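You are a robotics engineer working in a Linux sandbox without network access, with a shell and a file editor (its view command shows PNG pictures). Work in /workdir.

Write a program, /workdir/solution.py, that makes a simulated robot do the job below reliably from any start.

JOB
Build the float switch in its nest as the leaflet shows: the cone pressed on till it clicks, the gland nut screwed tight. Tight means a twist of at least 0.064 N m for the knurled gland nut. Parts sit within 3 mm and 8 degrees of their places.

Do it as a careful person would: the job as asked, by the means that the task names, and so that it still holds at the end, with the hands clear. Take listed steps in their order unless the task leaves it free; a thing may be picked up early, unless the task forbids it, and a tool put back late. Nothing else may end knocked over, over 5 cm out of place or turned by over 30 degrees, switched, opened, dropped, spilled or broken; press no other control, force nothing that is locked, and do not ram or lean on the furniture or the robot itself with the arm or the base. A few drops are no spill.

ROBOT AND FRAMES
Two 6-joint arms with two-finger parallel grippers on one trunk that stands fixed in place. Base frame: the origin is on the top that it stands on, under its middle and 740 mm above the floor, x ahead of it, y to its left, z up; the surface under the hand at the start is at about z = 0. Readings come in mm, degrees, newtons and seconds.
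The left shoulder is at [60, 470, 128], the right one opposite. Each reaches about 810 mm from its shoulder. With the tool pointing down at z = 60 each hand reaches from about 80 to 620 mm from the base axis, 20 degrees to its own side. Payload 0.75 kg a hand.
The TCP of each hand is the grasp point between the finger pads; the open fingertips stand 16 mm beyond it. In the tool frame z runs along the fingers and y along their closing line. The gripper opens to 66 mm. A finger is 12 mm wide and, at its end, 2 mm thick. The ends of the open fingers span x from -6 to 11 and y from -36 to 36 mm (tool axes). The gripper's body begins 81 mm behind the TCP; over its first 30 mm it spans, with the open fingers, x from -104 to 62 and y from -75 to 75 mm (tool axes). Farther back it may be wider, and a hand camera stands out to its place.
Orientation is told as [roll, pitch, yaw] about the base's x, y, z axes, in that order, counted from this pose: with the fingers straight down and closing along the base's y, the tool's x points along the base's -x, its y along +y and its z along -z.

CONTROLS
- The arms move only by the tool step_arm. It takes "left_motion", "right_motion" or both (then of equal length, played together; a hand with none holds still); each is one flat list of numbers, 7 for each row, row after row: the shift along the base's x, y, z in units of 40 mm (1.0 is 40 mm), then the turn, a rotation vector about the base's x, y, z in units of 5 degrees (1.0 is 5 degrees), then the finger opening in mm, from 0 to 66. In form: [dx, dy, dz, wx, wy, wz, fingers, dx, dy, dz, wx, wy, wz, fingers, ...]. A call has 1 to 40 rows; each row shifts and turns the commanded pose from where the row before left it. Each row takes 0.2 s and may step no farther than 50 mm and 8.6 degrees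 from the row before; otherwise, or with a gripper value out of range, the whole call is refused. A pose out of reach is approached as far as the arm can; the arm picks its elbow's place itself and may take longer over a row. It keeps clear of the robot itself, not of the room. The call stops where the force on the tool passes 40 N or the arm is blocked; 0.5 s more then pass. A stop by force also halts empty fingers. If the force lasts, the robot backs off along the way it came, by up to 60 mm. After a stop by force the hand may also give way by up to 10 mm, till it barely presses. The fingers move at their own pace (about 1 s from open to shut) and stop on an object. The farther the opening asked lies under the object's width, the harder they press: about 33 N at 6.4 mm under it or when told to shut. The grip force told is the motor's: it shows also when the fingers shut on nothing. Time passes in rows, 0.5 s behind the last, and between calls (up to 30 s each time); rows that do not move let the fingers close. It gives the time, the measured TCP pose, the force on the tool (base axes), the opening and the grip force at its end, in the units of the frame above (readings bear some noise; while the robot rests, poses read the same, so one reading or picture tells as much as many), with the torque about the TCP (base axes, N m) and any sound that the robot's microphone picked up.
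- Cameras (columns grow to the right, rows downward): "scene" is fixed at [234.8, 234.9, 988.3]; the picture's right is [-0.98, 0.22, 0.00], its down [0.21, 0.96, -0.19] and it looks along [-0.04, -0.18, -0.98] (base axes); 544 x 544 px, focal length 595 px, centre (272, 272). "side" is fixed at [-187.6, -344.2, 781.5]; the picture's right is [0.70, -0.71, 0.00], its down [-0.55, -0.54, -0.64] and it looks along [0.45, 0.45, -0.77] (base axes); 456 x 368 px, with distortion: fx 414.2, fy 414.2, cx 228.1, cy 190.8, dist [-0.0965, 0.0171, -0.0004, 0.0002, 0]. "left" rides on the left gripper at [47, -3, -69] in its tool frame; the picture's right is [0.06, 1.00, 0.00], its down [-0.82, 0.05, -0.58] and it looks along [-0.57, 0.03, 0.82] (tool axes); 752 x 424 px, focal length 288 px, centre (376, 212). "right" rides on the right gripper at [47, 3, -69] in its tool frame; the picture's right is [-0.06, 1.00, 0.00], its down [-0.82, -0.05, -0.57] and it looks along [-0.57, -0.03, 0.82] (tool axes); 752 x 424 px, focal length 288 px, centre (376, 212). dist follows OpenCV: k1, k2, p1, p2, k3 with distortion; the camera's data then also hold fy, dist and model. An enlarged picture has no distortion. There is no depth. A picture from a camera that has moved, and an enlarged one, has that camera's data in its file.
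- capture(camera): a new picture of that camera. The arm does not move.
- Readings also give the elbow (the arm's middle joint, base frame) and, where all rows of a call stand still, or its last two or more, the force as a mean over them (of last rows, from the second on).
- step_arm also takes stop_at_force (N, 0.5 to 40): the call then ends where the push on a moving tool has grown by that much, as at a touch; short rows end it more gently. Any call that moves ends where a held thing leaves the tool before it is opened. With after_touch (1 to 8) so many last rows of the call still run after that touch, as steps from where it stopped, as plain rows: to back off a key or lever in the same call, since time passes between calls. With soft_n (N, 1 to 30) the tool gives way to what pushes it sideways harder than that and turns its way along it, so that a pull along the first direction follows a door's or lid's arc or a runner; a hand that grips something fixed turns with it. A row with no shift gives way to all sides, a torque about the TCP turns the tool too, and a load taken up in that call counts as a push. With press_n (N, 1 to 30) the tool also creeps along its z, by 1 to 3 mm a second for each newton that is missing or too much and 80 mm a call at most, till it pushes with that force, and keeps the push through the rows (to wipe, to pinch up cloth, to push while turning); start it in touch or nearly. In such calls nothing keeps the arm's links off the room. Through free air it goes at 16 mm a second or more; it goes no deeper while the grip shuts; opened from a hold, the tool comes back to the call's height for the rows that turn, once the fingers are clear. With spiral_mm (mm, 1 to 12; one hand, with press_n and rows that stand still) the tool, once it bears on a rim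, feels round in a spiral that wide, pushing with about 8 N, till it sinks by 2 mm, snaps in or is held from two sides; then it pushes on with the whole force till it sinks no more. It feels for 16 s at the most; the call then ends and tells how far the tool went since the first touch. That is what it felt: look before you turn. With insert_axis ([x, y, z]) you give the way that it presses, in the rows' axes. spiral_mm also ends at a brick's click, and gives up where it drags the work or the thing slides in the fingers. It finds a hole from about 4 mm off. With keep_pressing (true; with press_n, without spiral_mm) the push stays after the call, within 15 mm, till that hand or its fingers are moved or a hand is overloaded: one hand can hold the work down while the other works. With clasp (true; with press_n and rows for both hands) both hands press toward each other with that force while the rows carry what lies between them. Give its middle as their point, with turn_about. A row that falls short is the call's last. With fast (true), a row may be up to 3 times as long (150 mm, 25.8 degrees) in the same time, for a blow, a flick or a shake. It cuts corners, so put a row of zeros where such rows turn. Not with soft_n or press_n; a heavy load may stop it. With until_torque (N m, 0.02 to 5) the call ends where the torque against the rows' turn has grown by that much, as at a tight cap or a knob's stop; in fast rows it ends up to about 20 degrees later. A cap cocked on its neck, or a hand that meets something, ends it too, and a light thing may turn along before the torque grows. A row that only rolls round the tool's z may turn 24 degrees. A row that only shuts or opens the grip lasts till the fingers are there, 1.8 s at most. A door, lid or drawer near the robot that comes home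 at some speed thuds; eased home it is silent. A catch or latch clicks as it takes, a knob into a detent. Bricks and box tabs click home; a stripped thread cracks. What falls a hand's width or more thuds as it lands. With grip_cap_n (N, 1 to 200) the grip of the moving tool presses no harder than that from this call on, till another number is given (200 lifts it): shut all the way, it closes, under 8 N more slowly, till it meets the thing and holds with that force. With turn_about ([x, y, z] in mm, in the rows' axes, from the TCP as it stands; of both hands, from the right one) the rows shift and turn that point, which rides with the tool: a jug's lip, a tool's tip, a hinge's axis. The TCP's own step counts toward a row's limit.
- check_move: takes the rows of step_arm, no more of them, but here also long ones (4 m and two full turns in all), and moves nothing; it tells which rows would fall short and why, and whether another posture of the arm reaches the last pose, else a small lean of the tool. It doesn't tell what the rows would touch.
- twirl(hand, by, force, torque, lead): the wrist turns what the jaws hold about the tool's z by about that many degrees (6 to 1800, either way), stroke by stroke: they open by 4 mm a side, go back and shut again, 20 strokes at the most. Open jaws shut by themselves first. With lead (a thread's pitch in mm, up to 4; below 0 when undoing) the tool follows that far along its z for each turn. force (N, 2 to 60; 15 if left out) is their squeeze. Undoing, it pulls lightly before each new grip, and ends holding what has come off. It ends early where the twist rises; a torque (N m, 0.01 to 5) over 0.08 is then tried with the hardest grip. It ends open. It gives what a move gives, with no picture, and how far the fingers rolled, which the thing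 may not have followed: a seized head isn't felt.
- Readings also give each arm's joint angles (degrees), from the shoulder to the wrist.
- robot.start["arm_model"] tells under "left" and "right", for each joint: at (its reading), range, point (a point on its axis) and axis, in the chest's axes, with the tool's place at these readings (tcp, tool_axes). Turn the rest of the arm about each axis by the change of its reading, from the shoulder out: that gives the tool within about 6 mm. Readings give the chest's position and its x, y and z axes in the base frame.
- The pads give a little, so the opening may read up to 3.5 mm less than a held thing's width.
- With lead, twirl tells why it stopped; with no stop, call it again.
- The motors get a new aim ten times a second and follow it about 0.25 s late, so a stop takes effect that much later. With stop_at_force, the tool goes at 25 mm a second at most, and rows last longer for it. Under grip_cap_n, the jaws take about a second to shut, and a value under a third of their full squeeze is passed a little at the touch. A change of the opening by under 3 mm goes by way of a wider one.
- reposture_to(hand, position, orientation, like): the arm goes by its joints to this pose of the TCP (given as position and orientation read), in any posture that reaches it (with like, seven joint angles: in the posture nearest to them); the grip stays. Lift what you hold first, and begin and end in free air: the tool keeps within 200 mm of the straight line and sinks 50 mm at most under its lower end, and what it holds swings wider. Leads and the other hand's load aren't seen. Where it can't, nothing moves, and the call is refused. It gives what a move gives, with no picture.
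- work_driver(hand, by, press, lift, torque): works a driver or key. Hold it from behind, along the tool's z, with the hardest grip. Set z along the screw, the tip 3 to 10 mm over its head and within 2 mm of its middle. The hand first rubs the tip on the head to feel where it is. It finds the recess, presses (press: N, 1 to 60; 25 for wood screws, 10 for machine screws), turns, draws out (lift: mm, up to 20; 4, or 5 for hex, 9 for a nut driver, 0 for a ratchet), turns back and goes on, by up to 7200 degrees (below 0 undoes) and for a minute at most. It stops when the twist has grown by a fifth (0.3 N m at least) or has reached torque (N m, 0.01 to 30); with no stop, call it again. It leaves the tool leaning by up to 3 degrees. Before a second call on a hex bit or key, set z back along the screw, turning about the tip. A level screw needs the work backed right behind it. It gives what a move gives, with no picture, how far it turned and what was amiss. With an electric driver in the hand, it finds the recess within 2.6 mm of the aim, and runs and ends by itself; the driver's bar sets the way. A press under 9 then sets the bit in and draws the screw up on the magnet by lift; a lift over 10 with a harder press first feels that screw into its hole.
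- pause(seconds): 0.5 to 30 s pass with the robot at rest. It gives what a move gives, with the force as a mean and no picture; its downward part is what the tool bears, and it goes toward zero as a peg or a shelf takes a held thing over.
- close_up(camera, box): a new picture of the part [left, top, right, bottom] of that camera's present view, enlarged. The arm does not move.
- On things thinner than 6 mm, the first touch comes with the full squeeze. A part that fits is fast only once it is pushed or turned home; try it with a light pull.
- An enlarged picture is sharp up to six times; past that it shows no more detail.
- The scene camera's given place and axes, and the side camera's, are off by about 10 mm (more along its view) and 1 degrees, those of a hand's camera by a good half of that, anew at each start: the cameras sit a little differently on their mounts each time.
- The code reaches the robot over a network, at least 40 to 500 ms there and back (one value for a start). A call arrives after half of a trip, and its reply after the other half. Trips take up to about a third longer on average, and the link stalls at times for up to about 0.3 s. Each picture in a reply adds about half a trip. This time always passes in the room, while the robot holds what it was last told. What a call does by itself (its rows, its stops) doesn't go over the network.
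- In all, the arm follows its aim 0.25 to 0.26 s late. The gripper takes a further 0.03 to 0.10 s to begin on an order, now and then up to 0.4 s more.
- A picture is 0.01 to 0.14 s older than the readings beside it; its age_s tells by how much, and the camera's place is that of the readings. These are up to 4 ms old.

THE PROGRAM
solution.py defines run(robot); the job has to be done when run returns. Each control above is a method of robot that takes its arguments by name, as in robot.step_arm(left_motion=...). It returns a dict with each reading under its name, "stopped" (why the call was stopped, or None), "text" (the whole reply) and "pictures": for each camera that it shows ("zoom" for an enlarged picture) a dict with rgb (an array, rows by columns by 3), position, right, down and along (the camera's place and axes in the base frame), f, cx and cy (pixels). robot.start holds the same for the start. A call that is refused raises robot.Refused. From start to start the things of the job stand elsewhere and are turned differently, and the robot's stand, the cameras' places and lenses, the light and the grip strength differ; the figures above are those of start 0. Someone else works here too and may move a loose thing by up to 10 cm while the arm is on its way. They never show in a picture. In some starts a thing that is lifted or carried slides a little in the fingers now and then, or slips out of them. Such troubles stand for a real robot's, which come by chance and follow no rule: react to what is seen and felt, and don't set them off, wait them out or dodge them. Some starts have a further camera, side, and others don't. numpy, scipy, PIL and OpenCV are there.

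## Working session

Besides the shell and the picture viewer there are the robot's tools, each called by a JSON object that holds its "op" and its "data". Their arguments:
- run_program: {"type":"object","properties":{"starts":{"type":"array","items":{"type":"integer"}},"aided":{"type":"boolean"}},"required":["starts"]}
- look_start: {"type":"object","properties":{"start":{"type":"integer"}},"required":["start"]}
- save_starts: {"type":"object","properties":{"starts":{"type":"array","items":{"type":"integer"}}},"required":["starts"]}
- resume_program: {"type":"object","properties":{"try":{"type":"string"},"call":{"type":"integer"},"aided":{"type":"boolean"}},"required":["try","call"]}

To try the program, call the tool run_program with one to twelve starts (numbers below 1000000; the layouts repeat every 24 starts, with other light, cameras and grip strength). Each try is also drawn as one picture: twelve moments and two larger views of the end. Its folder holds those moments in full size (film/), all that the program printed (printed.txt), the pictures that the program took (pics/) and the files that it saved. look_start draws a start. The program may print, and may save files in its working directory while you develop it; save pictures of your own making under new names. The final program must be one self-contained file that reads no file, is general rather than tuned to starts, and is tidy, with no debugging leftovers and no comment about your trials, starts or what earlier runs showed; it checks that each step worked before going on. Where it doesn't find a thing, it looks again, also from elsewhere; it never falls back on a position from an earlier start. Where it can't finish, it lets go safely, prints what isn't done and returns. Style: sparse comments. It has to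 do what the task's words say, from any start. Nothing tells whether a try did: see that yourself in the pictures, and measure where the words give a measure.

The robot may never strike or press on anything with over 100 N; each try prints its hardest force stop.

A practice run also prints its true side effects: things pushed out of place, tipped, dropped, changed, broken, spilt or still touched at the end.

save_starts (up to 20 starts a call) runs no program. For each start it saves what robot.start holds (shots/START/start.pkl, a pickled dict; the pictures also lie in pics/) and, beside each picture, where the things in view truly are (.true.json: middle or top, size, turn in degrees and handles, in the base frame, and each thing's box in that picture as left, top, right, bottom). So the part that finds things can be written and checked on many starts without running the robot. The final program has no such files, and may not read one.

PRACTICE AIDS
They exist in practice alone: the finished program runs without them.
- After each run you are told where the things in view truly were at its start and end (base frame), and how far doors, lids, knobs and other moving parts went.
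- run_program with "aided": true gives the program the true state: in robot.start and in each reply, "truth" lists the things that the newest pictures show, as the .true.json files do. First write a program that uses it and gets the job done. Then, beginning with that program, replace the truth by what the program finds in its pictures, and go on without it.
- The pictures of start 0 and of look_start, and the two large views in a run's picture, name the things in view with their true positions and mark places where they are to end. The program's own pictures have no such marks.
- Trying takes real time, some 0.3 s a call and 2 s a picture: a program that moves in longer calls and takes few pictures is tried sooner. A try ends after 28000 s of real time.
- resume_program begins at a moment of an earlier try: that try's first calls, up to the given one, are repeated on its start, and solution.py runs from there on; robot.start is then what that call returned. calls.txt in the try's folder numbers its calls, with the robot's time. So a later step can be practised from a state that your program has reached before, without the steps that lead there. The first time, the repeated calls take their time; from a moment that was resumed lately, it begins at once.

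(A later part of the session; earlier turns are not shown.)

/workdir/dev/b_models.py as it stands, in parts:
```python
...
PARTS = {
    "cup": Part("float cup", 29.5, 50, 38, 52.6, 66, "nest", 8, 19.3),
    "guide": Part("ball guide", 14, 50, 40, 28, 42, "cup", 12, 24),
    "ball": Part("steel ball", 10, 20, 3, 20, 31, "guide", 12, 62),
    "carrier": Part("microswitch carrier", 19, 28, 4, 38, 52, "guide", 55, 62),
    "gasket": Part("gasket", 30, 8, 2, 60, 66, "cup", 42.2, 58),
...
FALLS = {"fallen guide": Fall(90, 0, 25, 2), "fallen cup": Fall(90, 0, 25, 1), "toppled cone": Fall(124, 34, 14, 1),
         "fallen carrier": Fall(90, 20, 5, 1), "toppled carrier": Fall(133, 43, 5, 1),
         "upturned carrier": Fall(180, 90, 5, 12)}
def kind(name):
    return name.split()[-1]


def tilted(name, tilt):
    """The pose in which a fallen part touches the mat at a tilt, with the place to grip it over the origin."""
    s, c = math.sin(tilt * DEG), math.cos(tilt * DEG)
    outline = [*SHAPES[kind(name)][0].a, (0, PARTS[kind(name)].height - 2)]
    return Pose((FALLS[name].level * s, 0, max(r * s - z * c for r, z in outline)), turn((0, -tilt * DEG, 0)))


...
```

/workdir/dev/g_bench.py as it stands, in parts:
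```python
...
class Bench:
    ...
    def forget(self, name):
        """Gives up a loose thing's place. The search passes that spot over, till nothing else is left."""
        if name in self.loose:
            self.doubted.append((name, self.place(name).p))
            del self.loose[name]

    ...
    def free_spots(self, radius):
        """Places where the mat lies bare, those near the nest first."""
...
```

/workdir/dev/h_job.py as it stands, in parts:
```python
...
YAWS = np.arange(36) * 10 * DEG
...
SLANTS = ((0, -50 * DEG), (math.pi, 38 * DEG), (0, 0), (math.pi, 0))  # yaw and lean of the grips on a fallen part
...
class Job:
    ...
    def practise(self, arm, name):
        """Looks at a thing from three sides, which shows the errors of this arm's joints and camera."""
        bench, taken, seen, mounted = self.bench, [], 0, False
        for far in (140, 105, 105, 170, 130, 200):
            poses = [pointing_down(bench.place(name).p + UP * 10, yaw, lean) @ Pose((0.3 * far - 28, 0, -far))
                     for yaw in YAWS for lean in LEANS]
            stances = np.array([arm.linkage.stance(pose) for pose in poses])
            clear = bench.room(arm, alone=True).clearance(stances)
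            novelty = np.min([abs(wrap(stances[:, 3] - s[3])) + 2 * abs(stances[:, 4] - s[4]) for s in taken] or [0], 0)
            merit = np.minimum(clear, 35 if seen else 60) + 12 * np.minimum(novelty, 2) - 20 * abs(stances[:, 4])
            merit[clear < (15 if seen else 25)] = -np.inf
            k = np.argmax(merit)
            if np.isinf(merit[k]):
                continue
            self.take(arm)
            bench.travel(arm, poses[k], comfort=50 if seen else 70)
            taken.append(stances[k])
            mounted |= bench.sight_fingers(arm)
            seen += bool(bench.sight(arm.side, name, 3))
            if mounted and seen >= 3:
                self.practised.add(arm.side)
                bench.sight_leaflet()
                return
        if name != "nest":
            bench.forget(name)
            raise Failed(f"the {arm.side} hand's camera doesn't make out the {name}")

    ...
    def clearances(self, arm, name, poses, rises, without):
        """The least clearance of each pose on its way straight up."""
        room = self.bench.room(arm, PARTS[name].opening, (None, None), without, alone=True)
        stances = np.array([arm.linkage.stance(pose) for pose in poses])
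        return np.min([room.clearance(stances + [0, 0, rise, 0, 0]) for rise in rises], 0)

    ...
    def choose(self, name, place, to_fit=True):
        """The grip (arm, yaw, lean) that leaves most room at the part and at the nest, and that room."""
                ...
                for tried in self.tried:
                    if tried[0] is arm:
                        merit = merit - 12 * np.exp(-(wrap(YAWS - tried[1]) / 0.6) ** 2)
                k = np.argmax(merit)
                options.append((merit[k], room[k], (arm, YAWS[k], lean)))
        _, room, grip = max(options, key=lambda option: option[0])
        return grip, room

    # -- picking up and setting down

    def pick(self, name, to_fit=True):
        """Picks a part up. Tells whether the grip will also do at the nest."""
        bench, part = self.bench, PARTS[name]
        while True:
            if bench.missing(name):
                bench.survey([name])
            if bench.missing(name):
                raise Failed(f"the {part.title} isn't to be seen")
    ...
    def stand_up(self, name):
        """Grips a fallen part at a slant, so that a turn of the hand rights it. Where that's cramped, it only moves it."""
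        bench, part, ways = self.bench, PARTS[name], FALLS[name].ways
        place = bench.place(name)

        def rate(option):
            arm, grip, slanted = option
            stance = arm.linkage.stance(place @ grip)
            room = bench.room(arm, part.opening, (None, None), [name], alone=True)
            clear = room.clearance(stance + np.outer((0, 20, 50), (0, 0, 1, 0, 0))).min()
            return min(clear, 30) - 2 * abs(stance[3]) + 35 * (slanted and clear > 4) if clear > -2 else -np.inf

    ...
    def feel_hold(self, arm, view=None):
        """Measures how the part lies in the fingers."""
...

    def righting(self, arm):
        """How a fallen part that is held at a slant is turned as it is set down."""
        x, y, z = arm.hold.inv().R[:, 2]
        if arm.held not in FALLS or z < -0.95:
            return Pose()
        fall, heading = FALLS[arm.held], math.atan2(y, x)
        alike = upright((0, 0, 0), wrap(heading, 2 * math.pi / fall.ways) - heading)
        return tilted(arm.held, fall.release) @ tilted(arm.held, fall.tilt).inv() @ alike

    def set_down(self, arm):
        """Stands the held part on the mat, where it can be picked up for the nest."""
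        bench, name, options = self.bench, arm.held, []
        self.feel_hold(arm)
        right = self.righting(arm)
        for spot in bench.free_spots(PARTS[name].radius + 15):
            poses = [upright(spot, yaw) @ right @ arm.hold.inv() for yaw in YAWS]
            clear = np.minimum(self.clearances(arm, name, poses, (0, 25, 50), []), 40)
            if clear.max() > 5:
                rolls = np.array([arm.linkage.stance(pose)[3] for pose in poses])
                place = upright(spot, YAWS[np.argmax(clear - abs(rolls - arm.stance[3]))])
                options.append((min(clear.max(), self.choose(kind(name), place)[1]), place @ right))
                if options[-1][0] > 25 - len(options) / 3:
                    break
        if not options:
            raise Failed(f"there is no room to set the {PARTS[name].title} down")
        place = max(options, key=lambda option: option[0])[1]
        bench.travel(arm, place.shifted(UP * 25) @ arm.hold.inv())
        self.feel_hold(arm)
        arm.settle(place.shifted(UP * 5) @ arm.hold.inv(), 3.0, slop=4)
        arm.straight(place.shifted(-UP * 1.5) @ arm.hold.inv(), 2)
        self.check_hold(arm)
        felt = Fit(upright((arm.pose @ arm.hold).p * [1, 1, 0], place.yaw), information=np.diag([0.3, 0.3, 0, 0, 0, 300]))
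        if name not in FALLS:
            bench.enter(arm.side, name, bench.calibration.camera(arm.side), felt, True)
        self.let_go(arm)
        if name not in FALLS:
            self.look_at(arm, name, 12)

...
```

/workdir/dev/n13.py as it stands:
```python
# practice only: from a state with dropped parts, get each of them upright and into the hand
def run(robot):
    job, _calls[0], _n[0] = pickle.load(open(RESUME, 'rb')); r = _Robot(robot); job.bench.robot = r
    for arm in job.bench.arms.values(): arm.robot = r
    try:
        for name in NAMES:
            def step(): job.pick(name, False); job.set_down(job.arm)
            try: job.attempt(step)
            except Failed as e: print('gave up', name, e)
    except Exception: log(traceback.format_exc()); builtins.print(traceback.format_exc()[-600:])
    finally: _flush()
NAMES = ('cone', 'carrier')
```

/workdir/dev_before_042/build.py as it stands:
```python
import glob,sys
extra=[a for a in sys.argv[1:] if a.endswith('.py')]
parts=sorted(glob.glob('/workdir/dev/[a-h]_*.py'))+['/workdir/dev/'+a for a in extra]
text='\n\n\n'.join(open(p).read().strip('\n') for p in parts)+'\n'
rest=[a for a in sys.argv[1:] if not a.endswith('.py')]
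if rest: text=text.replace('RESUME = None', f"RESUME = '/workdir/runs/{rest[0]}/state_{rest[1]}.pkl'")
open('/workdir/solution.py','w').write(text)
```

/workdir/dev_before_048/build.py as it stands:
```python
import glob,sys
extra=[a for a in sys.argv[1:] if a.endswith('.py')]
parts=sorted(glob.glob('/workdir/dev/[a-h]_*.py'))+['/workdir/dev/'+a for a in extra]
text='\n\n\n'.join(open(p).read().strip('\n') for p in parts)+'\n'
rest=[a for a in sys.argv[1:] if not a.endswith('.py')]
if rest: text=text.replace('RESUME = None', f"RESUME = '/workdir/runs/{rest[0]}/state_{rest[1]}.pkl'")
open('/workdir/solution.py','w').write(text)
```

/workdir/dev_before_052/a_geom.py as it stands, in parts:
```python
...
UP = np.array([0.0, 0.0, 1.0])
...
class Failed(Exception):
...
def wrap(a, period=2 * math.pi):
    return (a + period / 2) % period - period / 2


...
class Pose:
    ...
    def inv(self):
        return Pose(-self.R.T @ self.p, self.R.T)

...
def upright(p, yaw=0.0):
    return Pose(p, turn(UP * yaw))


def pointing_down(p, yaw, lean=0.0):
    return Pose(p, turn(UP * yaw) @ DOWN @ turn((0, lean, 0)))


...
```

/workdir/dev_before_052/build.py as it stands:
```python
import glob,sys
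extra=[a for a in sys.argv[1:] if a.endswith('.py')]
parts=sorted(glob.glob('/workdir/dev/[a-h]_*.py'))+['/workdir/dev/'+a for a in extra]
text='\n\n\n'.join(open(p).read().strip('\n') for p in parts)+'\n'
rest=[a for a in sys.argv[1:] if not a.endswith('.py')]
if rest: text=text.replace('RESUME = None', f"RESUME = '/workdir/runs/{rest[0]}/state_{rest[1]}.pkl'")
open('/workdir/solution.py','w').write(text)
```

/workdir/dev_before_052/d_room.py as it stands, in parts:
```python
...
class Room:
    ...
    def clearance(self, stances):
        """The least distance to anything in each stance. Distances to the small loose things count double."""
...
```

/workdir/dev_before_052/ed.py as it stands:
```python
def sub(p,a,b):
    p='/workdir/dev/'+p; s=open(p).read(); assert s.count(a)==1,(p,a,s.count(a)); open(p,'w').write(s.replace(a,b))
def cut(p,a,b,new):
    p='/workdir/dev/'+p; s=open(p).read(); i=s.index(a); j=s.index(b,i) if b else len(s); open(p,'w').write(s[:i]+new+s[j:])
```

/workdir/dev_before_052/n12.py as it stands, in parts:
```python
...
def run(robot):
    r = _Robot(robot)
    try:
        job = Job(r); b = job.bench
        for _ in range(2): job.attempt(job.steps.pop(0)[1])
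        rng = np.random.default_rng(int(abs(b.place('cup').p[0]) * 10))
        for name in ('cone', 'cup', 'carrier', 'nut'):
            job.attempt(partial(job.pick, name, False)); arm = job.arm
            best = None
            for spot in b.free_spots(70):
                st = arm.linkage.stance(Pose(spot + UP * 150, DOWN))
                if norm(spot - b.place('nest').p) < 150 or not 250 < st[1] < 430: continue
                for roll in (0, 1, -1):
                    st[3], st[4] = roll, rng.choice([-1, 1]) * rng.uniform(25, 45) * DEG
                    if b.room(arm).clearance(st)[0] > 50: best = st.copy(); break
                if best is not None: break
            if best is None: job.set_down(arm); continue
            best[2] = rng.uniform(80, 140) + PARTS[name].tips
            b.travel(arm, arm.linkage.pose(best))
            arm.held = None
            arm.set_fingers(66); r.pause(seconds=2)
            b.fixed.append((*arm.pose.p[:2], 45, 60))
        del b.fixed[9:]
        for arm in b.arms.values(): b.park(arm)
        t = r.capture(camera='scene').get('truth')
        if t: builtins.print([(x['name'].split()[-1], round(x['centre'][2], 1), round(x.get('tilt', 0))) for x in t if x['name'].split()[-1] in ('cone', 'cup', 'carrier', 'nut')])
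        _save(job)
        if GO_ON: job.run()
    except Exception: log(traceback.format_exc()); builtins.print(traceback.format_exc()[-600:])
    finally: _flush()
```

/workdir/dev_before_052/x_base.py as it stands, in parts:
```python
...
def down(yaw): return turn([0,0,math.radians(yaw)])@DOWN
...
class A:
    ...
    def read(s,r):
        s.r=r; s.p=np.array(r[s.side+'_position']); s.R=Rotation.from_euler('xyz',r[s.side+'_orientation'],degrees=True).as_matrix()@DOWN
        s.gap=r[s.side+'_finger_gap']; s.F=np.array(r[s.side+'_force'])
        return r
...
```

```bash
cd /workdir; cat > /tmp/e.py <<'EOF'
exec(open('/workdir/dev/ed.py').read())
f='h_job.py'
sub(f,'''    # -- picking up and setting down
''','''    def choose_slanted(self, name, place):
        """The grip (arm, pose on the part) for a fallen part, and its merit, which is over 30 if it's a slanted one."""
        part, ways, options = PARTS[name], FALLS[name].ways, []
        for arm in self.bench.arms.values():
            room = self.bench.room(arm, part.opening, (None, None), [name], alone=True)
            for (yaw, lean), k in product(SLANTS, range(ways)):
                grip = pointing_down(UP * part.tips, yaw + 2 * math.pi * k / ways, lean) @ Pose((-2.5, 0, -10))
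                stance = arm.linkage.stance(place @ grip)
                clear = room.clearance(stance + np.outer((0, 20, 50), (0, 0, 1, 0, 0))).min()
                merit = min(clear, 30) + 6 - 2 * abs(stance[3]) + 35 * (lean != 0 and clear > 4)
                options.append(((arm, grip), merit if clear > -2 else -np.inf))
        return max(options, key=lambda option: option[1])

    # -- picking up and setting down
''')
cut(f,'''        bench, part, ways = self.bench, PARTS[name], FALLS[name].ways
''','''            bench.forget(name)
            raise Failed(f"no hand gets at the {name}")''','''        bench, part, place = self.bench, PARTS[name], self.bench.place(name)
        (arm, grip), merit = self.choose_slanted(name, place)
        if np.isinf(merit):
''')
cut(f,'''    def righting(self, arm):''','''        if not options:
            raise Failed(f"there is no room to set''','''    def righting(self, arm):
        """How a fallen part that is held at a slant is turned as it is set down."""
        x, y, z = arm.hold.inv().R[:, 2]
        if arm.held in FALLS and z > -0.95:
            fall, heading = FALLS[arm.held], math.atan2(y, x)
            alike = upright((0, 0, 0), wrap(heading, 2 * math.pi / fall.ways) - heading)
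            return tilted(arm.held, fall.release) @ tilted(arm.held, fall.tilt).inv() @ alike

    def set_down(self, arm):
        """Puts the held part on the mat, where it can be picked up for the nest or be stood up."""
        bench, name, options = self.bench, arm.held, []
        self.feel_hold(arm)
        righting = self.righting(arm)
        lying, right = name in FALLS and not righting, righting or Pose()
        for spot in bench.free_spots(PARTS[name].radius + 15):
            poses = [upright(spot, yaw) @ right @ arm.hold.inv() for yaw in YAWS]
            clear = np.minimum(self.clearances(arm, name, poses, (0, 25, 50), []), 40)
            if lying:
                for k in np.flatnonzero(clear > 5):
                    clear[k] = min(clear[k], self.choose_slanted(name, upright(spot, YAWS[k]))[1] - 35) if k % 3 == 0 else 0
            if clear.max() > 5:
                rolls = np.array([arm.linkage.stance(pose)[3] for pose in poses])
                place = upright(spot, YAWS[np.argmax(clear - abs(rolls - arm.stance[3]))])
                options.append((clear.max() if lying else min(clear.max(), self.choose(kind(name), place)[1]), place @ right))
                if options[-1][0] > 25 - len(options) / 3:
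                    break
''')
EOF
python3 /tmp/e.py; sed -n 1,60p dev/a_geom.py; cat dev/z_debug.py
```

```text
"""Builds the float switch: cup, ball guide, ball, switch carrier, gasket, cone, gland nut."""
import math
from collections import namedtuple
from functools import partial

import cv2
import numpy as np
from scipy import ndimage
from scipy.spatial import ConvexHull
from scipy.spatial.transform import Rotation

UP = np.array([0.0, 0.0, 1.0])
DOWN = np.diag([-1.0, 1.0, -1.0])
DEG = math.pi / 180


class Failed(Exception):
    pass


# ---------------------------------------------------------------- geometry

def turn(v):
    return cv2.Rodrigues(np.asarray(v, float))[0]


def unturn(R):
    return Rotation.from_matrix(R).as_rotvec()


def unit(v):
    return v / np.maximum(np.linalg.norm(v, axis=-1, keepdims=True), 1e-12)


def norm(v):
    return float(np.linalg.norm(v))


def wrap(a, period=2 * math.pi):
    return (a + period / 2) % period - period / 2


def swing(a, b):
    """The shortest rotation that takes direction a to direction b."""
    axis = np.cross(a, b)
    return turn(unit(axis) * math.atan2(norm(axis), a @ b))


def tilt_of(R):
    return math.acos(min(1.0, max(-1.0, R[2, 2])))


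class Pose:
    def __init__(self, p=(0, 0, 0), R=None):
        self.p = np.array(p, float)
        self.R = np.eye(3) if R is None else np.array(R, float)

    def __matmul__(self, other):
        return Pose(self.R @ other.p + self.p, self.R @ other.R)

import pickle, time, os, traceback, builtins
np.set_printoptions(precision=2, suppress=True, linewidth=200)
_out = open('log.txt', 'w', buffering=1)
def _p(*a): builtins.print(*a, file=_out)
_fit, _locate, _n, _calls, _clock = fit, locate, [0], [0], [0]
def _name(solids): return next((k for k, v in SHAPES.items() if v is solids), 'fingers')
_last = {}
def _flush():
    if _last:
        view = _last['view']; im = np.clip(view.image[:, :, ::-1], 0, 255).astype(np.uint8).copy(); y = 14
        keep = view.camera
        for k, (solids, r, hiders, sc, cam) in _last['fits'].items():
            view.camera = cam
            for u in visible_edges(view, solids, r.pose, hiders, 6.0)[1]:
                x0, y0 = int(round(u[0])), int(round(u[1])); im[y0:y0 + 1, x0:x0 + 1] = (0, 255, 255) if r.support > .3 else (255, 0, 255)
            t = f"{k} sup {r.support:.2f} n {r.count} loc {sc:.2f}"
            cv2.putText(im, t, (4, y), 0, .55, (255, 255, 255), 1); y += 17
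            _p(f"   [{_last['n']}] {t} at {r.pose.p} tilt {r.pose.R[:2, 2] / DEG} yaw {r.pose.yaw / DEG:.0f}")
        view.camera = keep
        cv2.putText(im, str(_last['n']), (im.shape[1] - 50, 20), 0, .7, (0, 255, 255), 2)
        cv2.imwrite(f"v{_last['n']:03d}.jpg", im, [1, 88]); _last.clear()
def _enter(view):
    if _last.get('view') is not view:
        _flush(); _n[0] += 1; _last.update(view=view, fits={}, n=_n[0], sc={})
def locate(view, solids, guess, reach, hiders=()):
    _enter(view); p, s = _locate(view, solids, guess, reach, hiders); k = _name(solids); _last['sc'][k] = s
    _last['fits'].setdefault(k, (solids, Fit(p), hiders, s, view.camera)); return p, s
def fit(view, solids, guess, spread, hiders=(), tries=40):
    _enter(view); r = _fit(view, solids, guess, spread, hiders, tries); k = _name(solids)
    if k not in _last['fits'] or r.support >= _last['fits'][k][1].support: _last['fits'][k] = (solids, r, hiders, _last['sc'].get(k, 0), view.camera)
    return r
def log(*a): _flush(); _p(*a)
def print(*a): log('!!', *a); builtins.print(*a)
class _Robot:
    Refused = None
    def __init__(s, robot): s.r = robot; s.start = robot.start; s.Refused = robot.Refused
    def __getstate__(s): return {}
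    def __getattr__(s, k):
        if k.startswith('__') or k == 'r': raise AttributeError(k)
        def call(**o):
            r = getattr(s.r, k)(**o); _calls[0] += 1; _clock[0] = r.get('clock', _clock[0]); s.last = r
            extra = [l for l in r['text'].split('\n') if l and not l.startswith(('left_', 'right_', 'chest', 'clock', 'left joints allow', 'right joints allow'))]
            if k == 'step_arm' and (r['stopped'] or extra): log('   >>', _calls[0], extra)
            if k == 'step_arm' and r.get('truth'):
                _p('       T', *[f"{t['name'].split()[-1]} z{t['centre'][2]:.1f} y{t.get('yaw', 0):.1f} t{t.get('tilt', 0):.1f}" for t in r['truth'] if t['name'].split()[-1] in ('cup', 'cone', 'nut', 'carrier')])
            return r
        return call
def _fmt(v):
    if isinstance(v, Arm): return v.side
    if isinstance(v, Pose): return f'{v.p}'
    if isinstance(v, (tuple, list)): return '(' + ', '.join(map(_fmt, v)) + ')'
    if isinstance(v, (float, np.floating)): return f'{v:.2f}'
    return str(v) if isinstance(v, (str, int, bool, np.bool_, type(None), np.ndarray)) else '.'
def _trace(cls, name, after=None, before=None):
    if not hasattr(cls, name): return
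    f = getattr(cls, name)
    def g(self, *a, **k):
        if before: before(self, *a)
        c0 = _calls[0]
        try: r = f(self, *a, **k)
        except Failed as e: log(f'{name}{_fmt(a)} FAILED {e} #{_calls[0]} t{_clock[0]:.0f}'); raise
        log(f'{name}{_fmt(a)} -> {_fmt(r)}', after(self, r, *a) if after else '', f'#{_calls[0]}(+{_calls[0] - c0}) t{_clock[0]:.0f}'); return r
    g.__name__ = name; setattr(cls, name, g)
_U = np.array([1, 1, 1, DEG, DEG, DEG])
import sys, types
_mod = sys.modules['sol'] = types.ModuleType('sol')
for _k, _v in list(globals().items()):
    if isinstance(_v, type) and _v.__module__ == __name__: _v.__module__ = 'sol'; setattr(_mod, _k, _v)
def _save(job, *a):
    log('==', _fmt(a), f'#{_calls[0]} t{_clock[0]:.0f}')
    try: pickle.dump((job, _calls[0], _n[0]), open(f'state_{_calls[0]}.pkl', 'wb'))
    except Exception as e: log('no state', e)
def _hold(j, r, arm, *a): return f'gap {arm.gap} F {arm.force} foot {(arm.pose @ arm.hold).p} tilt {(arm.pose @ arm.hold).R[:2, 2] / DEG}' if arm.hold else ''
for _m in ('stand_up', 'grasp', 'choose', 'practise', 'set_down', 'inspect', 'back_off', 'landmark'): _trace(Job, _m)
_trace(Job, 'turn_nut', lambda j, r, *a: f'turned {j.turned / DEG:.0f}')
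_trace(Job, 'pick', lambda j, r, *a: f'gap {j.arm.gap} offsets {j.arm.offsets / DEG}')
for _m in ('line_up', 'insert'): _trace(Job, _m, _hold)
_trace(Job, 'add', before=_save); _trace(Job, 'fit_in', before=_save); _trace(Job, 'tighten', before=_save)
_trace(Arm, 'set_fingers', lambda arm, r, *a: f'gap {arm.gap} sq {arm.squeeze} F {arm.force} z {arm.pose.p[2]:.1f}')
_trace(Bench, 'sight_fingers', lambda b, r, arm: f'mount {b.calibration.values[b.calibration.slots[arm.side]] / _U} gain {b.gains[arm.side]}')
_trace(Bench, 'survey', lambda b, r, *a: {k: b.place(k).p.round().tolist() for k in {**b.loose, **b.built}})
_trace(Bench, 'travel', lambda b, r, arm, goal, *a: f'miss {arm.pose.to(goal) / _U} stance {arm.stance / [DEG, 1, 1, DEG, DEG]}')
_trace(Arm, 'settle', lambda arm, r, goal, tol, at=(0, 0, 0), *a: f'miss {goal(at) - arm.pose(at)} {arm.pose.to(goal)[3:] / DEG}')
_trace(Arm, 'bear', lambda arm, r, *a: f'z {arm.pose.p[2]:.1f} F {arm.force} Mz {arm.twist} q6 {arm.q[5] / DEG:.0f} lag {arm.lag / DEG}')
_trace(Arm, 'roll', lambda arm, r, *a: f'z {arm.pose.p[2]:.1f} F {arm.force} Mz {arm.twist} q6 {arm.q[5] / DEG:.1f}')
_steps, _steer = [], Arm.steer
def steer(self, goals, **o):
    before = self.q, self.slack.copy(), self.lag
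    r = _steer(self, goals, **o); _steps.append((self.side, len(goals), *before, goals[-1], self.q, self.slack.copy(), self.lag, self.twist)); return r
Arm.steer = steer
_send = Arm.send
def send(self, rows, **o):
    r = _send(self, rows, **o)
    if len(rows) == 1 and self.strain.any(): _p(f'     twist {self.twist} lag6 {self.lag[5] / DEG:.2f}')
    return r
Arm.send = send
_run = run
RESUME = None
def run(robot):
    try:
        if RESUME:
            job, _calls[0], _n[0] = pickle.load(open(RESUME, 'rb')); r = _Robot(robot); job.bench.robot = r; job.__dict__.setdefault('clicked', False); job.bench.__dict__.setdefault('doubted', [])
            for arm in job.bench.arms.values(): arm.robot = r
            if job.arm.held: name = job.arm.held; job.fit_in(job.arm); job.done.append(name); job.steps.pop(0)
            job.run()
        else: _run(_Robot(robot))
    except Exception: log(traceback.format_exc()); builtins.print(traceback.format_exc()[-600:])
    finally: _flush(); pickle.dump(_steps, open('steps.pkl', 'wb'))
```

```bash
cd /workdir; cat > /tmp/e.py <<'EOF'
exec(open('/workdir/dev/ed.py').read())
f='h_job.py'
cut(f,'''                for k in np.flatnonzero(clear > 5):''','''            if clear.max() > 5:''','''                for k in np.flatnonzero(clear > 5):
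                    clear[k] = min(clear[k], self.choose_slanted(name, upright(spot, YAWS[k]))[1] - 35)
''')
sub('a_geom.py','from functools import partial\n','from functools import partial\nfrom itertools import product\n')
EOF
python3 /tmp/e.py; python3 dev/build.py z_debug.py n13.py 051_start403 111
```

```text
(no output)
```

{"op": "resume_program", "data": {"try": "051_start403", "call": 111}}

```text
start 403: the program ran to its end; ended at 380 s after 106 calls; force stops 0; side effects: none; picture: runs/055_start403/film.png
truly, at the start (base frame, mm): float cup middle [153.0, 262.0, 25.0], turned 130.0 degrees; ball guide middle [377.0, 226.0, 25.0], turned 151.0 degrees; steel ball middle [259.0, 285.0, 10.0], turned 78.0 degrees; microswitch carrier middle [195.0, 408.0, 13.0], turned -179.0 degrees; float gasket middle [74.0, 185.0, 4.0], turned 58.0 degrees; float cone middle [-24.0, 121.0, 30.0], turned -90.0 degrees; knurled gland nut middle [53.0, 84.0, 11.0], turned -19.0 degrees; ball rest middle [332.0, 403.0, 6.0], turned -135.0 degrees
truly, at the end (base frame, mm): float cup middle [70.0, 277.0, 25.0], turned 111.0 degrees; ball guide middle [377.0, 226.0, 25.0], turned 151.0 degrees; steel ball middle [259.0, 285.0, 10.0], turned 78.0 degrees; microswitch carrier middle [321.0, 279.0, 13.0], turned -59.0 degrees; float gasket middle [74.0, 185.0, 4.0], turned 58.0 degrees; float cone middle [194.0, 328.0, 30.0], turned 37.0 degrees; knurled gland nut middle [321.0, 205.0, 11.0], turned 111.0 degrees; ball rest middle [332.0, 403.0, 6.0], turned -135.0 degrees; leaflet middle [256.0, -19.0, 133.0], turned -146.0 degrees
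Mishap: the cone had fallen over. Trying again.
Mishap: the cone had fallen over. Trying again.
```

```bash
cd /workdir; python3 dev/build.py z_debug.py n13.py 051_start409 106
```

```text
(no output)
```

{"op": "resume_program", "data": {"try": "051_start409", "call": 106}}

```text
start 409: the program ran to its end; ended at 796 s after 385 calls; force stops 0; side effects: none; picture: runs/056_start409/film.png
truly, at the start (base frame, mm): float cup middle [312.0, -120.0, 25.0], turned -115.0 degrees; ball guide middle [218.0, -295.0, 25.0], turned -90.0 degrees; steel ball middle [87.0, -127.0, 10.0], turned -94.0 degrees; microswitch carrier middle [39.0, -233.0, 13.0], turned 100.0 degrees; float gasket middle [124.0, 298.0, 4.0], turned 115.0 degrees; float cone middle [166.0, 113.0, 30.0], turned -84.0 degrees; knurled gland nut middle [100.0, 93.0, 11.0], turned -48.0 degrees; ball rest middle [150.0, -270.0, 6.0], turned 90.0 degrees
truly, at the end (base frame, mm): float cup middle [265.0, -123.0, 25.0], turned -37.0 degrees; ball guide middle [218.0, -295.0, 25.0], turned -90.0 degrees; steel ball middle [87.0, -127.0, 10.0], turned -94.0 degrees; microswitch carrier middle [-15.0, -88.0, 13.0], turned -163.0 degrees; float gasket middle [124.0, 298.0, 4.0], turned 115.0 degrees; float cone middle [203.0, 51.0, 30.0], turned 162.0 degrees; knurled gland nut middle [328.0, -192.0, 11.0], turned -4.0 degrees; ball rest middle [150.0, -270.0, 6.0], turned 90.0 degrees
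Mishap: the cone had fallen over. Trying again.
Mishap: the cone had fallen over. Trying again.
Mishap: no hand gets at the toppled carrier. Trying again.
Mishap: no hand gets at the toppled carrier. Trying again.
Mishap: no hand gets at the toppled carrier. Trying again.
Mishap: no hand gets at the toppled carrier. Trying again.
Mishap: no hand gets at the toppled carrier. Trying again.
Mishap: no hand gets at the toppled carrier. Trying again.
Mishap: no hand gets at the toppled carrier. Trying again.
gave up carrier no hand gets at the toppled carrier
```

```bash
cd /workdir; python3 dev/build.py z_debug.py n13.py 051_start411 95
```

```text
(no output)
```

{"op": "resume_program", "data": {"try": "051_start411", "call": 95}}

```text
start 411: the program ran to its end; ended at 290 s after 76 calls; force stops 0; side effects: none; picture: runs/057_start411/film.png
truly, at the start (base frame, mm): float cup middle [302.0, -41.0, 25.0], turned -41.0 degrees; ball guide middle [52.0, 68.0, 25.0], turned -141.0 degrees; steel ball middle [192.0, -138.0, 10.0], turned 13.0 degrees; microswitch carrier middle [77.0, -122.0, 13.0], turned 26.0 degrees; float gasket middle [218.0, 134.0, 4.0], turned 45.0 degrees; float cone middle [411.0, 210.0, 30.0], turned -15.0 degrees; knurled gland nut middle [134.0, -75.0, 11.0], turned 2.0 degrees; ball rest middle [21.0, -191.0, 6.0], turned 45.0 degrees
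truly, at the end (base frame, mm): float cup middle [308.0, -181.0, 25.0], turned 103.0 degrees; ball guide middle [52.0, 68.0, 25.0], turned -141.0 degrees; steel ball middle [192.0, -138.0, 10.0], turned 13.0 degrees; microswitch carrier middle [119.0, -99.0, 13.0], turned -61.0 degrees; float gasket middle [218.0, 134.0, 4.0], turned 45.0 degrees; float cone middle [121.0, 148.0, 30.0], turned -148.0 degrees; knurled gland nut middle [-88.0, -123.0, 11.0], turned 90.0 degrees; ball rest middle [21.0, -191.0, 6.0], turned 45.0 degrees; leaflet middle [-87.0, 202.0, 133.0], turned 48.0 degrees
Mishap: the cone had fallen over. Trying again.
```

```bash
cd /workdir; sed -e "s/('cone', 'cup', 'carrier', 'nut'):/('guide',):/" -e "s/in ('cone', 'cup', 'carrier', 'nut')\])/in ('guide',)])/" -e "s/        if GO_ON: job.run()/        def step(): job.pick('guide', False); job.set_down(job.arm)\n        job.attempt(step)/" dev/n12.py > dev/n14.py; tail -12 dev/n14.py; python3 dev/build.py z_debug.py n14.py
```

```text
            arm.held = None
            arm.set_fingers(66); r.pause(seconds=2)
            b.fixed.append((*arm.pose.p[:2], 45, 60))
        del b.fixed[9:]
        for arm in b.arms.values(): b.park(arm)
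        t = r.capture(camera='scene').get('truth')
        if t: builtins.print([(x['name'].split()[-1], round(x['centre'][2], 1), round(x.get('tilt', 0))) for x in t if x['name'].split()[-1] in ('guide',)])
        _save(job)
        def step(): job.pick('guide', False); job.set_down(job.arm)
        job.attempt(step)
    except Exception: log(traceback.format_exc()); builtins.print(traceback.format_exc()[-600:])
    finally: _flush()
```

{"op": "run_program", "data": {"starts": [400,402,404,406,408,410], "aided": true}}

```text
start 400: the program ran to its end; ended at 135 s after 71 calls; force stops 0; side effects: none; picture: runs/058_start400/film.png
truly, at the start (base frame, mm): float cup middle [155.0, -76.0, 25.0], turned -41.0 degrees; ball guide middle [-36.0, -226.0, 25.0], turned 136.0 degrees; steel ball middle [40.0, -91.0, 10.0], turned -3.0 degrees; microswitch carrier middle [183.0, -301.0, 13.0], turned -25.0 degrees; float gasket middle [74.0, 219.0, 4.0], turned 102.0 degrees; float cone middle [135.0, 309.0, 30.0], turned 11.0 degrees; knurled gland nut middle [20.0, 141.0, 11.0], turned 65.0 degrees; ball rest middle [150.0, -220.0, 6.0], turned 90.0 degrees
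truly, at the end (base frame, mm): float cup middle [155.0, -76.0, 25.0], turned -41.0 degrees; ball guide middle [197.0, 77.0, 25.0], turned 129.0 degrees; steel ball middle [40.0, -91.0, 10.0], turned -3.0 degrees; microswitch carrier middle [183.0, -301.0, 13.0], turned -25.0 degrees; float gasket middle [74.0, 219.0, 4.0], turned 102.0 degrees; float cone middle [135.0, 309.0, 30.0], turned 11.0 degrees; knurled gland nut middle [20.0, 141.0, 11.0], turned 65.0 degrees; ball rest middle [150.0, -220.0, 6.0], turned 90.0 degrees; leaflet middle [-204.0, 33.0, 133.0], turned 88.0 degrees
[('guide', 25.0, 0)]

start 402: the program ran to its end; ended at 806 s after 582 calls; force stops 0; side effects: none; picture: runs/058_start402/film.png
truly, at the start (base frame, mm): float cup middle [244.0, -20.0, 25.0], turned -177.0 degrees; ball guide middle [96.0, -155.0, 25.0], turned -39.0 degrees; steel ball middle [334.0, -233.0, 10.0], turned -161.0 degrees; microswitch carrier middle [175.0, -115.0, 13.0], turned -137.0 degrees; float gasket middle [92.0, 92.0, 4.0], turned 58.0 degrees; float cone middle [66.0, 285.0, 30.0], turned -119.0 degrees; knurled gland nut middle [235.0, 176.0, 11.0], turned -27.0 degrees; ball rest middle [150.0, -270.0, 6.0], turned 90.0 degrees
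truly, at the end (base frame, mm): float cup middle [244.0, -20.0, 25.0], turned -177.0 degrees; ball guide middle [-41.0, -90.0, 14.0], turned 16.0 degrees; steel ball middle [334.0, -233.0, 10.0], turned -161.0 degrees; microswitch carrier middle [175.0, -115.0, 13.0], turned -137.0 degrees; float gasket middle [92.0, 92.0, 4.0], turned 58.0 degrees; float cone middle [66.0, 285.0, 30.0], turned -119.0 degrees; knurled gland nut middle [235.0, 176.0, 11.0], turned -27.0 degrees; leaflet middle [-214.0, -46.0, 133.0], turned 90.0 degrees; ball rest middle [150.0, -270.0, 6.0], turned 90.0 degrees
[('guide', 14.0, 90)]
Mishap: no hand gets at the fallen guide. Trying again.
Mishap: the guide isn't where it was. Trying again.
Mishap: no hand gets at the fallen guide. Trying again.
Mishap: no hand gets at the fallen guide. Trying again.
Mishap: no hand gets at the fallen guide. Trying again.
Mishap: no hand gets at the fallen guide. Trying again.
Mishap: no hand gets at the fallen guide. Trying again.
ution.py", line 2078, in run
    job.attempt(step)
    ~~~~~~~~~~~^^^^^^
  File "solution.py", line 1890, in attempt
    step()
    ~~~~^^
  File "solution.py", line 2077, in step
    def step(): job.pick('guide', False); job.set_down(job.arm)
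                ~~~~~~~~^^^^^^^^^^^^^^^^
  File "solution.py", line 1997, in g
    try: r = f(self, *a, **k)
             ~^^^^^^^^^^^^^^^
  File "solution.py", line 1483, in pick
    place = self.look_at(arm, name, 20)
  File "solution.py", line 1511, in look_at
    raise Failed(f"the {name} isn't where it was")
sol.Failed: the guide isn't where it was

start 404: the program ran to its end; ended at 205 s after 98 calls; force stops 0; side effects: none; picture: runs/058_start404/film.png
truly, at the start (base frame, mm): float cup middle [400.0, 392.0, 25.0], turned -139.0 degrees; ball guide middle [208.0, 226.0, 25.0], turned -116.0 degrees; steel ball middle [384.0, 135.0, 10.0], turned 48.0 degrees; microswitch carrier middle [380.0, 200.0, 13.0], turned 28.0 degrees; float gasket middle [58.0, 108.0, 4.0], turned -97.0 degrees; float cone middle [-107.0, -45.0, 30.0], turned 77.0 degrees; knurled gland nut middle [126.0, 34.0, 11.0], turned -170.0 degrees; ball rest middle [332.0, 332.0, 6.0], turned -135.0 degrees; leaflet middle [293.0, -134.0, 133.0], turned -143.0 degrees
truly, at the end (base frame, mm): float cup middle [400.0, 392.0, 25.0], turned -139.0 degrees; ball guide middle [304.0, 173.0, 25.0], turned -107.0 degrees; steel ball middle [384.0, 135.0, 10.0], turned 48.0 degrees; microswitch carrier middle [380.0, 200.0, 13.0], turned 28.0 degrees; float gasket middle [58.0, 108.0, 4.0], turned -97.0 degrees; float cone middle [-107.0, -45.0, 30.0], turned 77.0 degrees; knurled gland nut middle [126.0, 34.0, 11.0], turned -170.0 degrees; ball rest middle [332.0, 332.0, 6.0], turned -135.0 degrees; leaflet middle [293.0, -134.0, 133.0], turned -143.0 degrees
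[('guide', 25.0, 0)]

start 406: the program ran to its end; ended at 169 s after 75 calls; force stops 0; side effects: none; picture: runs/058_start406/film.png
truly, at the start (base frame, mm): float cup middle [6.0, -110.0, 25.0], turned -127.0 degrees; ball guide middle [-67.0, -146.0, 25.0], turned -96.0 degrees; steel ball middle [14.0, -201.0, 10.0], turned 5.0 degrees; microswitch carrier middle [-174.0, -160.0, 13.0], turned 14.0 degrees; float gasket middle [318.0, -38.0, 4.0], turned 56.0 degrees; float cone middle [419.0, 65.0, 30.0], turned 79.0 degrees; knurled gland nut middle [172.0, 222.0, 11.0], turned -7.0 degrees
truly, at the end (base frame, mm): float cup middle [6.0, -110.0, 25.0], turned -127.0 degrees; ball guide middle [174.0, -128.0, 25.0], turned -170.0 degrees; steel ball middle [14.0, -201.0, 10.0], turned 5.0 degrees; microswitch carrier middle [-174.0, -160.0, 13.0], turned 14.0 degrees; float gasket middle [318.0, -38.0, 4.0], turned 56.0 degrees; float cone middle [419.0, 65.0, 30.0], turned 79.0 degrees; knurled gland nut middle [172.0, 222.0, 11.0], turned -7.0 degrees; ball rest middle [-49.0, -262.0, 6.0], turned 45.0 degrees; leaflet middle [-143.0, 133.0, 133.0], turned 42.0 degrees
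[('guide', 25.0, 0)]

start 408: the program ran to its end; ended at 141 s after 78 calls; force stops 0; side effects: none; picture: runs/058_start408/film.png
truly, at the start (base frame, mm): float cup middle [230.0, -70.0, 25.0], turned -125.0 degrees; ball guide middle [137.0, 66.0, 25.0], turned 42.0 degrees; steel ball middle [304.0, -17.0, 10.0], turned 100.0 degrees; microswitch carrier middle [237.0, -256.0, 13.0], turned -131.0 degrees; float gasket middle [90.0, 181.0, 4.0], turned -6.0 degrees; float cone middle [-107.0, 162.0, 30.0], turned 99.0 degrees; knurled gland nut middle [98.0, -134.0, 11.0], turned -139.0 degrees; ball rest middle [332.0, -191.0, 6.0], turned 135.0 degrees; leaflet middle [-70.0, -174.0, 133.0], turned 134.0 degrees
truly, at the end (base frame, mm): float cup middle [230.0, -70.0, 25.0], turned -125.0 degrees; ball guide middle [227.0, 0.0, 25.0], turned -85.0 degrees; steel ball middle [304.0, -17.0, 10.0], turned 100.0 degrees; microswitch carrier middle [237.0, -256.0, 13.0], turned -131.0 degrees; float gasket middle [90.0, 181.0, 4.0], turned -6.0 degrees; float cone middle [-107.0, 162.0, 30.0], turned 99.0 degrees; knurled gland nut middle [98.0, -134.0, 11.0], turned -139.0 degrees; ball rest middle [332.0, -191.0, 6.0], turned 135.0 degrees; leaflet middle [-70.0, -174.0, 133.0], turned 134.0 degrees
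[('guide', 25.0, 0)]

start 410: the program ran to its end; ended at 162 s after 94 calls; force stops 0; side effects: none; picture: runs/058_start410/film.png
truly, at the start (base frame, mm): float cup middle [253.0, 269.0, 25.0], turned 128.0 degrees; ball guide middle [229.0, 423.0, 25.0], turned -123.0 degrees; steel ball middle [212.0, 292.0, 10.0], turned -10.0 degrees; microswitch carrier middle [273.0, 378.0, 13.0], turned -13.0 degrees; float gasket middle [130.0, 229.0, 4.0], turned 150.0 degrees; float cone middle [6.0, 195.0, 30.0], turned -67.0 degrees; knurled gland nut middle [103.0, 4.0, 11.0], turned -49.0 degrees; leaflet middle [362.0, -52.0, 133.0], turned -149.0 degrees; ball rest middle [332.0, 332.0, 6.0], turned -135.0 degrees
truly, at the end (base frame, mm): float cup middle [253.0, 269.0, 25.0], turned 128.0 degrees; ball guide middle [299.0, 73.0, 25.0], turned 27.0 degrees; steel ball middle [212.0, 292.0, 10.0], turned -10.0 degrees; microswitch carrier middle [273.0, 378.0, 13.0], turned -13.0 degrees; float gasket middle [130.0, 229.0, 4.0], turned 150.0 degrees; float cone middle [6.0, 195.0, 30.0], turned -67.0 degrees; knurled gland nut middle [103.0, 4.0, 11.0], turned -49.0 degrees; leaflet middle [362.0, -52.0, 133.0], turned -149.0 degrees; ball rest middle [332.0, 332.0, 6.0], turned -135.0 degrees
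[('guide', 25.0, 0)]
Mishap: the guide isn't where it was. Trying again.
```

```bash
cd /workdir; grep -v '^   \[' runs/058_start400/log.txt | tail -22 | cut -c1-200; grep -v '^   \[' runs/058_start402/log.txt | grep -A22 -m1 'stand_up' | cut -c1-220
```

```text
       T cup z25.0 y-41.0 t0.0 carrier z13.0 y-25.0 t0.0 cone z30.0 y11.0 t0.0 nut z11.0 y65.0 t0.0
settle([278.04 -82.55  73.46], 2.00) -> None miss [ 0.28 -0.08  1.08] [-0.04  0.35 -0.03] #57(+2) t116
settle([278.12 -82.24  70.71], 1.20) -> None miss [ 0.42  1.01 -0.63] [ 0.08  0.11 -0.04] #58(+0) t116
       T cup z25.0 y-41.0 t0.0 carrier z13.0 y-25.0 t0.0 cone z30.0 y11.0 t0.0 nut z11.0 y65.0 t0.0
       T cup z25.0 y-41.0 t0.0 carrier z13.0 y-25.0 t0.0 cone z30.0 y11.0 t0.0 nut z11.0 y65.0 t0.0
settle([278.12 -82.24  56.71], 0.90) -> None miss [ 0.09 -0.36 -0.75] [-0.1  -0.14  0.16] #60(+1) t119
       T cup z25.0 y-41.0 t0.0 carrier z13.0 y-25.0 t0.0 cone z30.0 y11.0 t0.0 nut z11.0 y65.0 t0.0
set_fingers(0) -> None gap 26.6 sq 27.1 F [-2.3 -4.1  2.4] z 56.0 #61(+1) t120
       T cup z25.0 y-41.0 t0.0 carrier z13.0 y-25.0 t0.0 cone z30.0 y11.0 t0.0 nut z11.0 y65.0 t0.0
grasp(right, guide, [276.71 -82.76   0.71], 25) -> None  #62(+2) t122
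pick(guide, False) -> False gap 26.6 offsets [-1.86  0.64  0.73  1.6   3.54  0.04] #62(+11) t122
choose(guide, [200.  75.   0.]) -> ((left, 0.52, 0.00), 36.38)  #63(+0) t122
       T cup z25.0 y-41.0 t0.0 carrier z13.0 y-25.0 t0.0 cone z30.0 y11.0 t0.0 nut z11.0 y65.0 t0.0
travel(right, [200.34  74.08  79.97]) -> None miss [ 0.22  0.11  7.02  1.16  0.94 -0.04] stance [  75.55  561.85   72.95 -155.52   -0.95] #64(+1) t128
       T cup z25.0 y-41.0 t0.0 carrier z13.0 y-25.0 t0.0 cone z30.0 y11.0 t0.0 nut z11.0 y65.0 t0.0
       T cup z25.0 y-41.0 t0.0 carrier z13.0 y-25.0 t0.0 cone z30.0 y11.0 t0.0 nut z11.0 y65.0 t0.0
settle([200.34  74.16  60.04], 3.00) -> None miss [0.34 0.47 3.15] [ 0.02 -0.29  0.34] #67(+2) t130
       T cup z25.0 y-41.0 t0.0 carrier z13.0 y-25.0 t0.0 cone z30.0 y11.0 t0.0 nut z11.0 y65.0 t0.0
       T cup z25.0 y-41.0 t0.0 carrier z13.0 y-25.0 t0.0 cone z30.0 y11.0 t0.0 nut z11.0 y65.0 t0.0
set_fingers(32.50) -> None gap 32.6 sq 0.1 F [-1.2 -4.1  2.4] z 55.9 #69(+1) t133
       T cup z25.0 y-41.0 t0.0 carrier z13.0 y-25.0 t0.0 cone z30.0 y11.0 t0.0 nut z11.0 y65.0 t0.0
set_down(right) -> None  #71(+9) t135
stand_up(fallen guide) FAILED no hand gets at the fallen guide #58 t126
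pick(guide, False) FAILED no hand gets at the fallen guide #58 t126
!! Mishap: no hand gets at the fallen guide. Trying again.
       T cup z25.0 y-177.0 t0.0 carrier z13.0 y-137.0 t0.0 cone z30.0 y-119.0 t0.0 nut z11.0 y-27.0 t0.0
set_fingers(66) -> None gap 65.6 sq 0.1 F [-5.7  0.1 -5.4] z 282.6 #59(+1) t129
back_off() -> None  #59(+1) t129
       T cup z25.0 y-177.0 t0.0 carrier z13.0 y-137.0 t0.0 cone z30.0 y-119.0 t0.0 nut z11.0 y-27.0 t0.0
travel(right, [ 264.69 -326.41  280.  ]) -> None miss [-0.1  -0.91  1.03  0.35 -0.02 -0.1 ] stance [ 35.16 250.61 278.97  -0.06   0.22] #65(+1) t135
       T cup z25.0 y-177.0 t0.0 carrier z13.0 y-137.0 t0.0 cone z30.0 y-119.0 t0.0 nut z11.0 y-27.0 t0.0
travel(left, [264.69 326.81 280.  ]) -> None miss [ 1.21 -1.04  1.34 -0.22 -0.21 -0.12] stance [-34.96 248.41 278.66   0.08   0.3 ] #66(+1) t137
       T cup z25.0 y-177.0 t0.0 carrier z13.0 y-137.0 t0.0 cone z30.0 y-119.0 t0.0 nut z11.0 y-27.0 t0.0
travel(left, [264.69 613.59 280.  ]) -> None miss [-0.12  0.79  0.05  0.03  0.03  0.18] stance [ 34.83 249.65 279.95  -0.02  -0.  ] #72(+1) t144
       T cup z25.0 y-177.0 t0.0 carrier z13.0 y-137.0 t0.0 cone z30.0 y-119.0 t0.0 nut z11.0 y-27.0 t0.0
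travel(right, [ 264.69 -613.19  280.  ]) -> None miss [ 1.15 -0.98  1.1  -0.38  0.18 -0.1 ] stance [-34.97 248.49 278.9    0.07   0.08] #73(+1) t148
       T cup z25.0 y-177.0 t0.0 carrier z13.0 y-137.0 t0.0 cone z30.0 y-119.0 t0.0 nut z11.0 y-27.0 t0.0
travel(right, [ 184.9  -253.29  280.  ]) -> None miss [-0.62 -1.09 -1.46  0.14  0.37  0.2 ] stance [ 60.   251.25 281.46  -0.2   -0.07] #79(+1) t155
       T cup z25.0 y-177.0 t0.0 carrier z13.0 y-137.0 t0.0 cone z30.0 y-119.0 t0.0 nut z11.0 y-27.0 t0.0
travel(left, [184.9  253.69 280.  ]) -> None miss [-0.9   2.36 -1.34  0.38 -0.05 -0.01] stance [-60.09 252.5  281.34   0.1   -0.31] #80(+1) t159
       T cup z25.0 y-177.0 t0.0 carrier z13.0 y-137.0 t0.0 cone z30.0 y-119.0 t0.0 nut z11.0 y-27.0 t0.0
travel(right, [ 309.9 -469.8  280. ]) -> None miss [ 0.59 -0.29 -0.3  -0.3   0.12 -0.2 ] stance [  0.07 249.41 280.3    0.13  -0.12] #86(+1) t166
       T cup z25.0 y-177.0 t0.0 carrier z13.0 y-137.0 t0.0 cone z30.0 y-119.0 t0.0 nut z11.0 y-27.0 t0.0
travel(left, [358.98 330.74 230.  ]) -> None miss [ 1.95 -0.71  3.38 -0.58 -0.17  0.47] stance [-25.03 327.93 226.62  -0.44   0.4 ] #87(+1) t169
       T cup z25.0 y-177.0 t0.0 carrier z13.0 y-137.0 t0.0 cone z30.0 y-119.0 t0.0 nut z11.0 y-27.0 t0.0
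```

```bash
cd /workdir; sed -i -e "s/rng.uniform(25, 45) \* DEG/rng.uniform(52, 62) * DEG/" -e "s/best\[2\] = rng.uniform(80, 140) + PARTS\[name\].tips/best[2] = 55/" -e "s/for roll in (0, 1, -1):/for roll in (0, 0, 0, 0.5, -0.5, 0.5, -0.5):/" dev/n14.py; python3 dev/build.py z_debug.py n14.py
```

```text
(no output)
```

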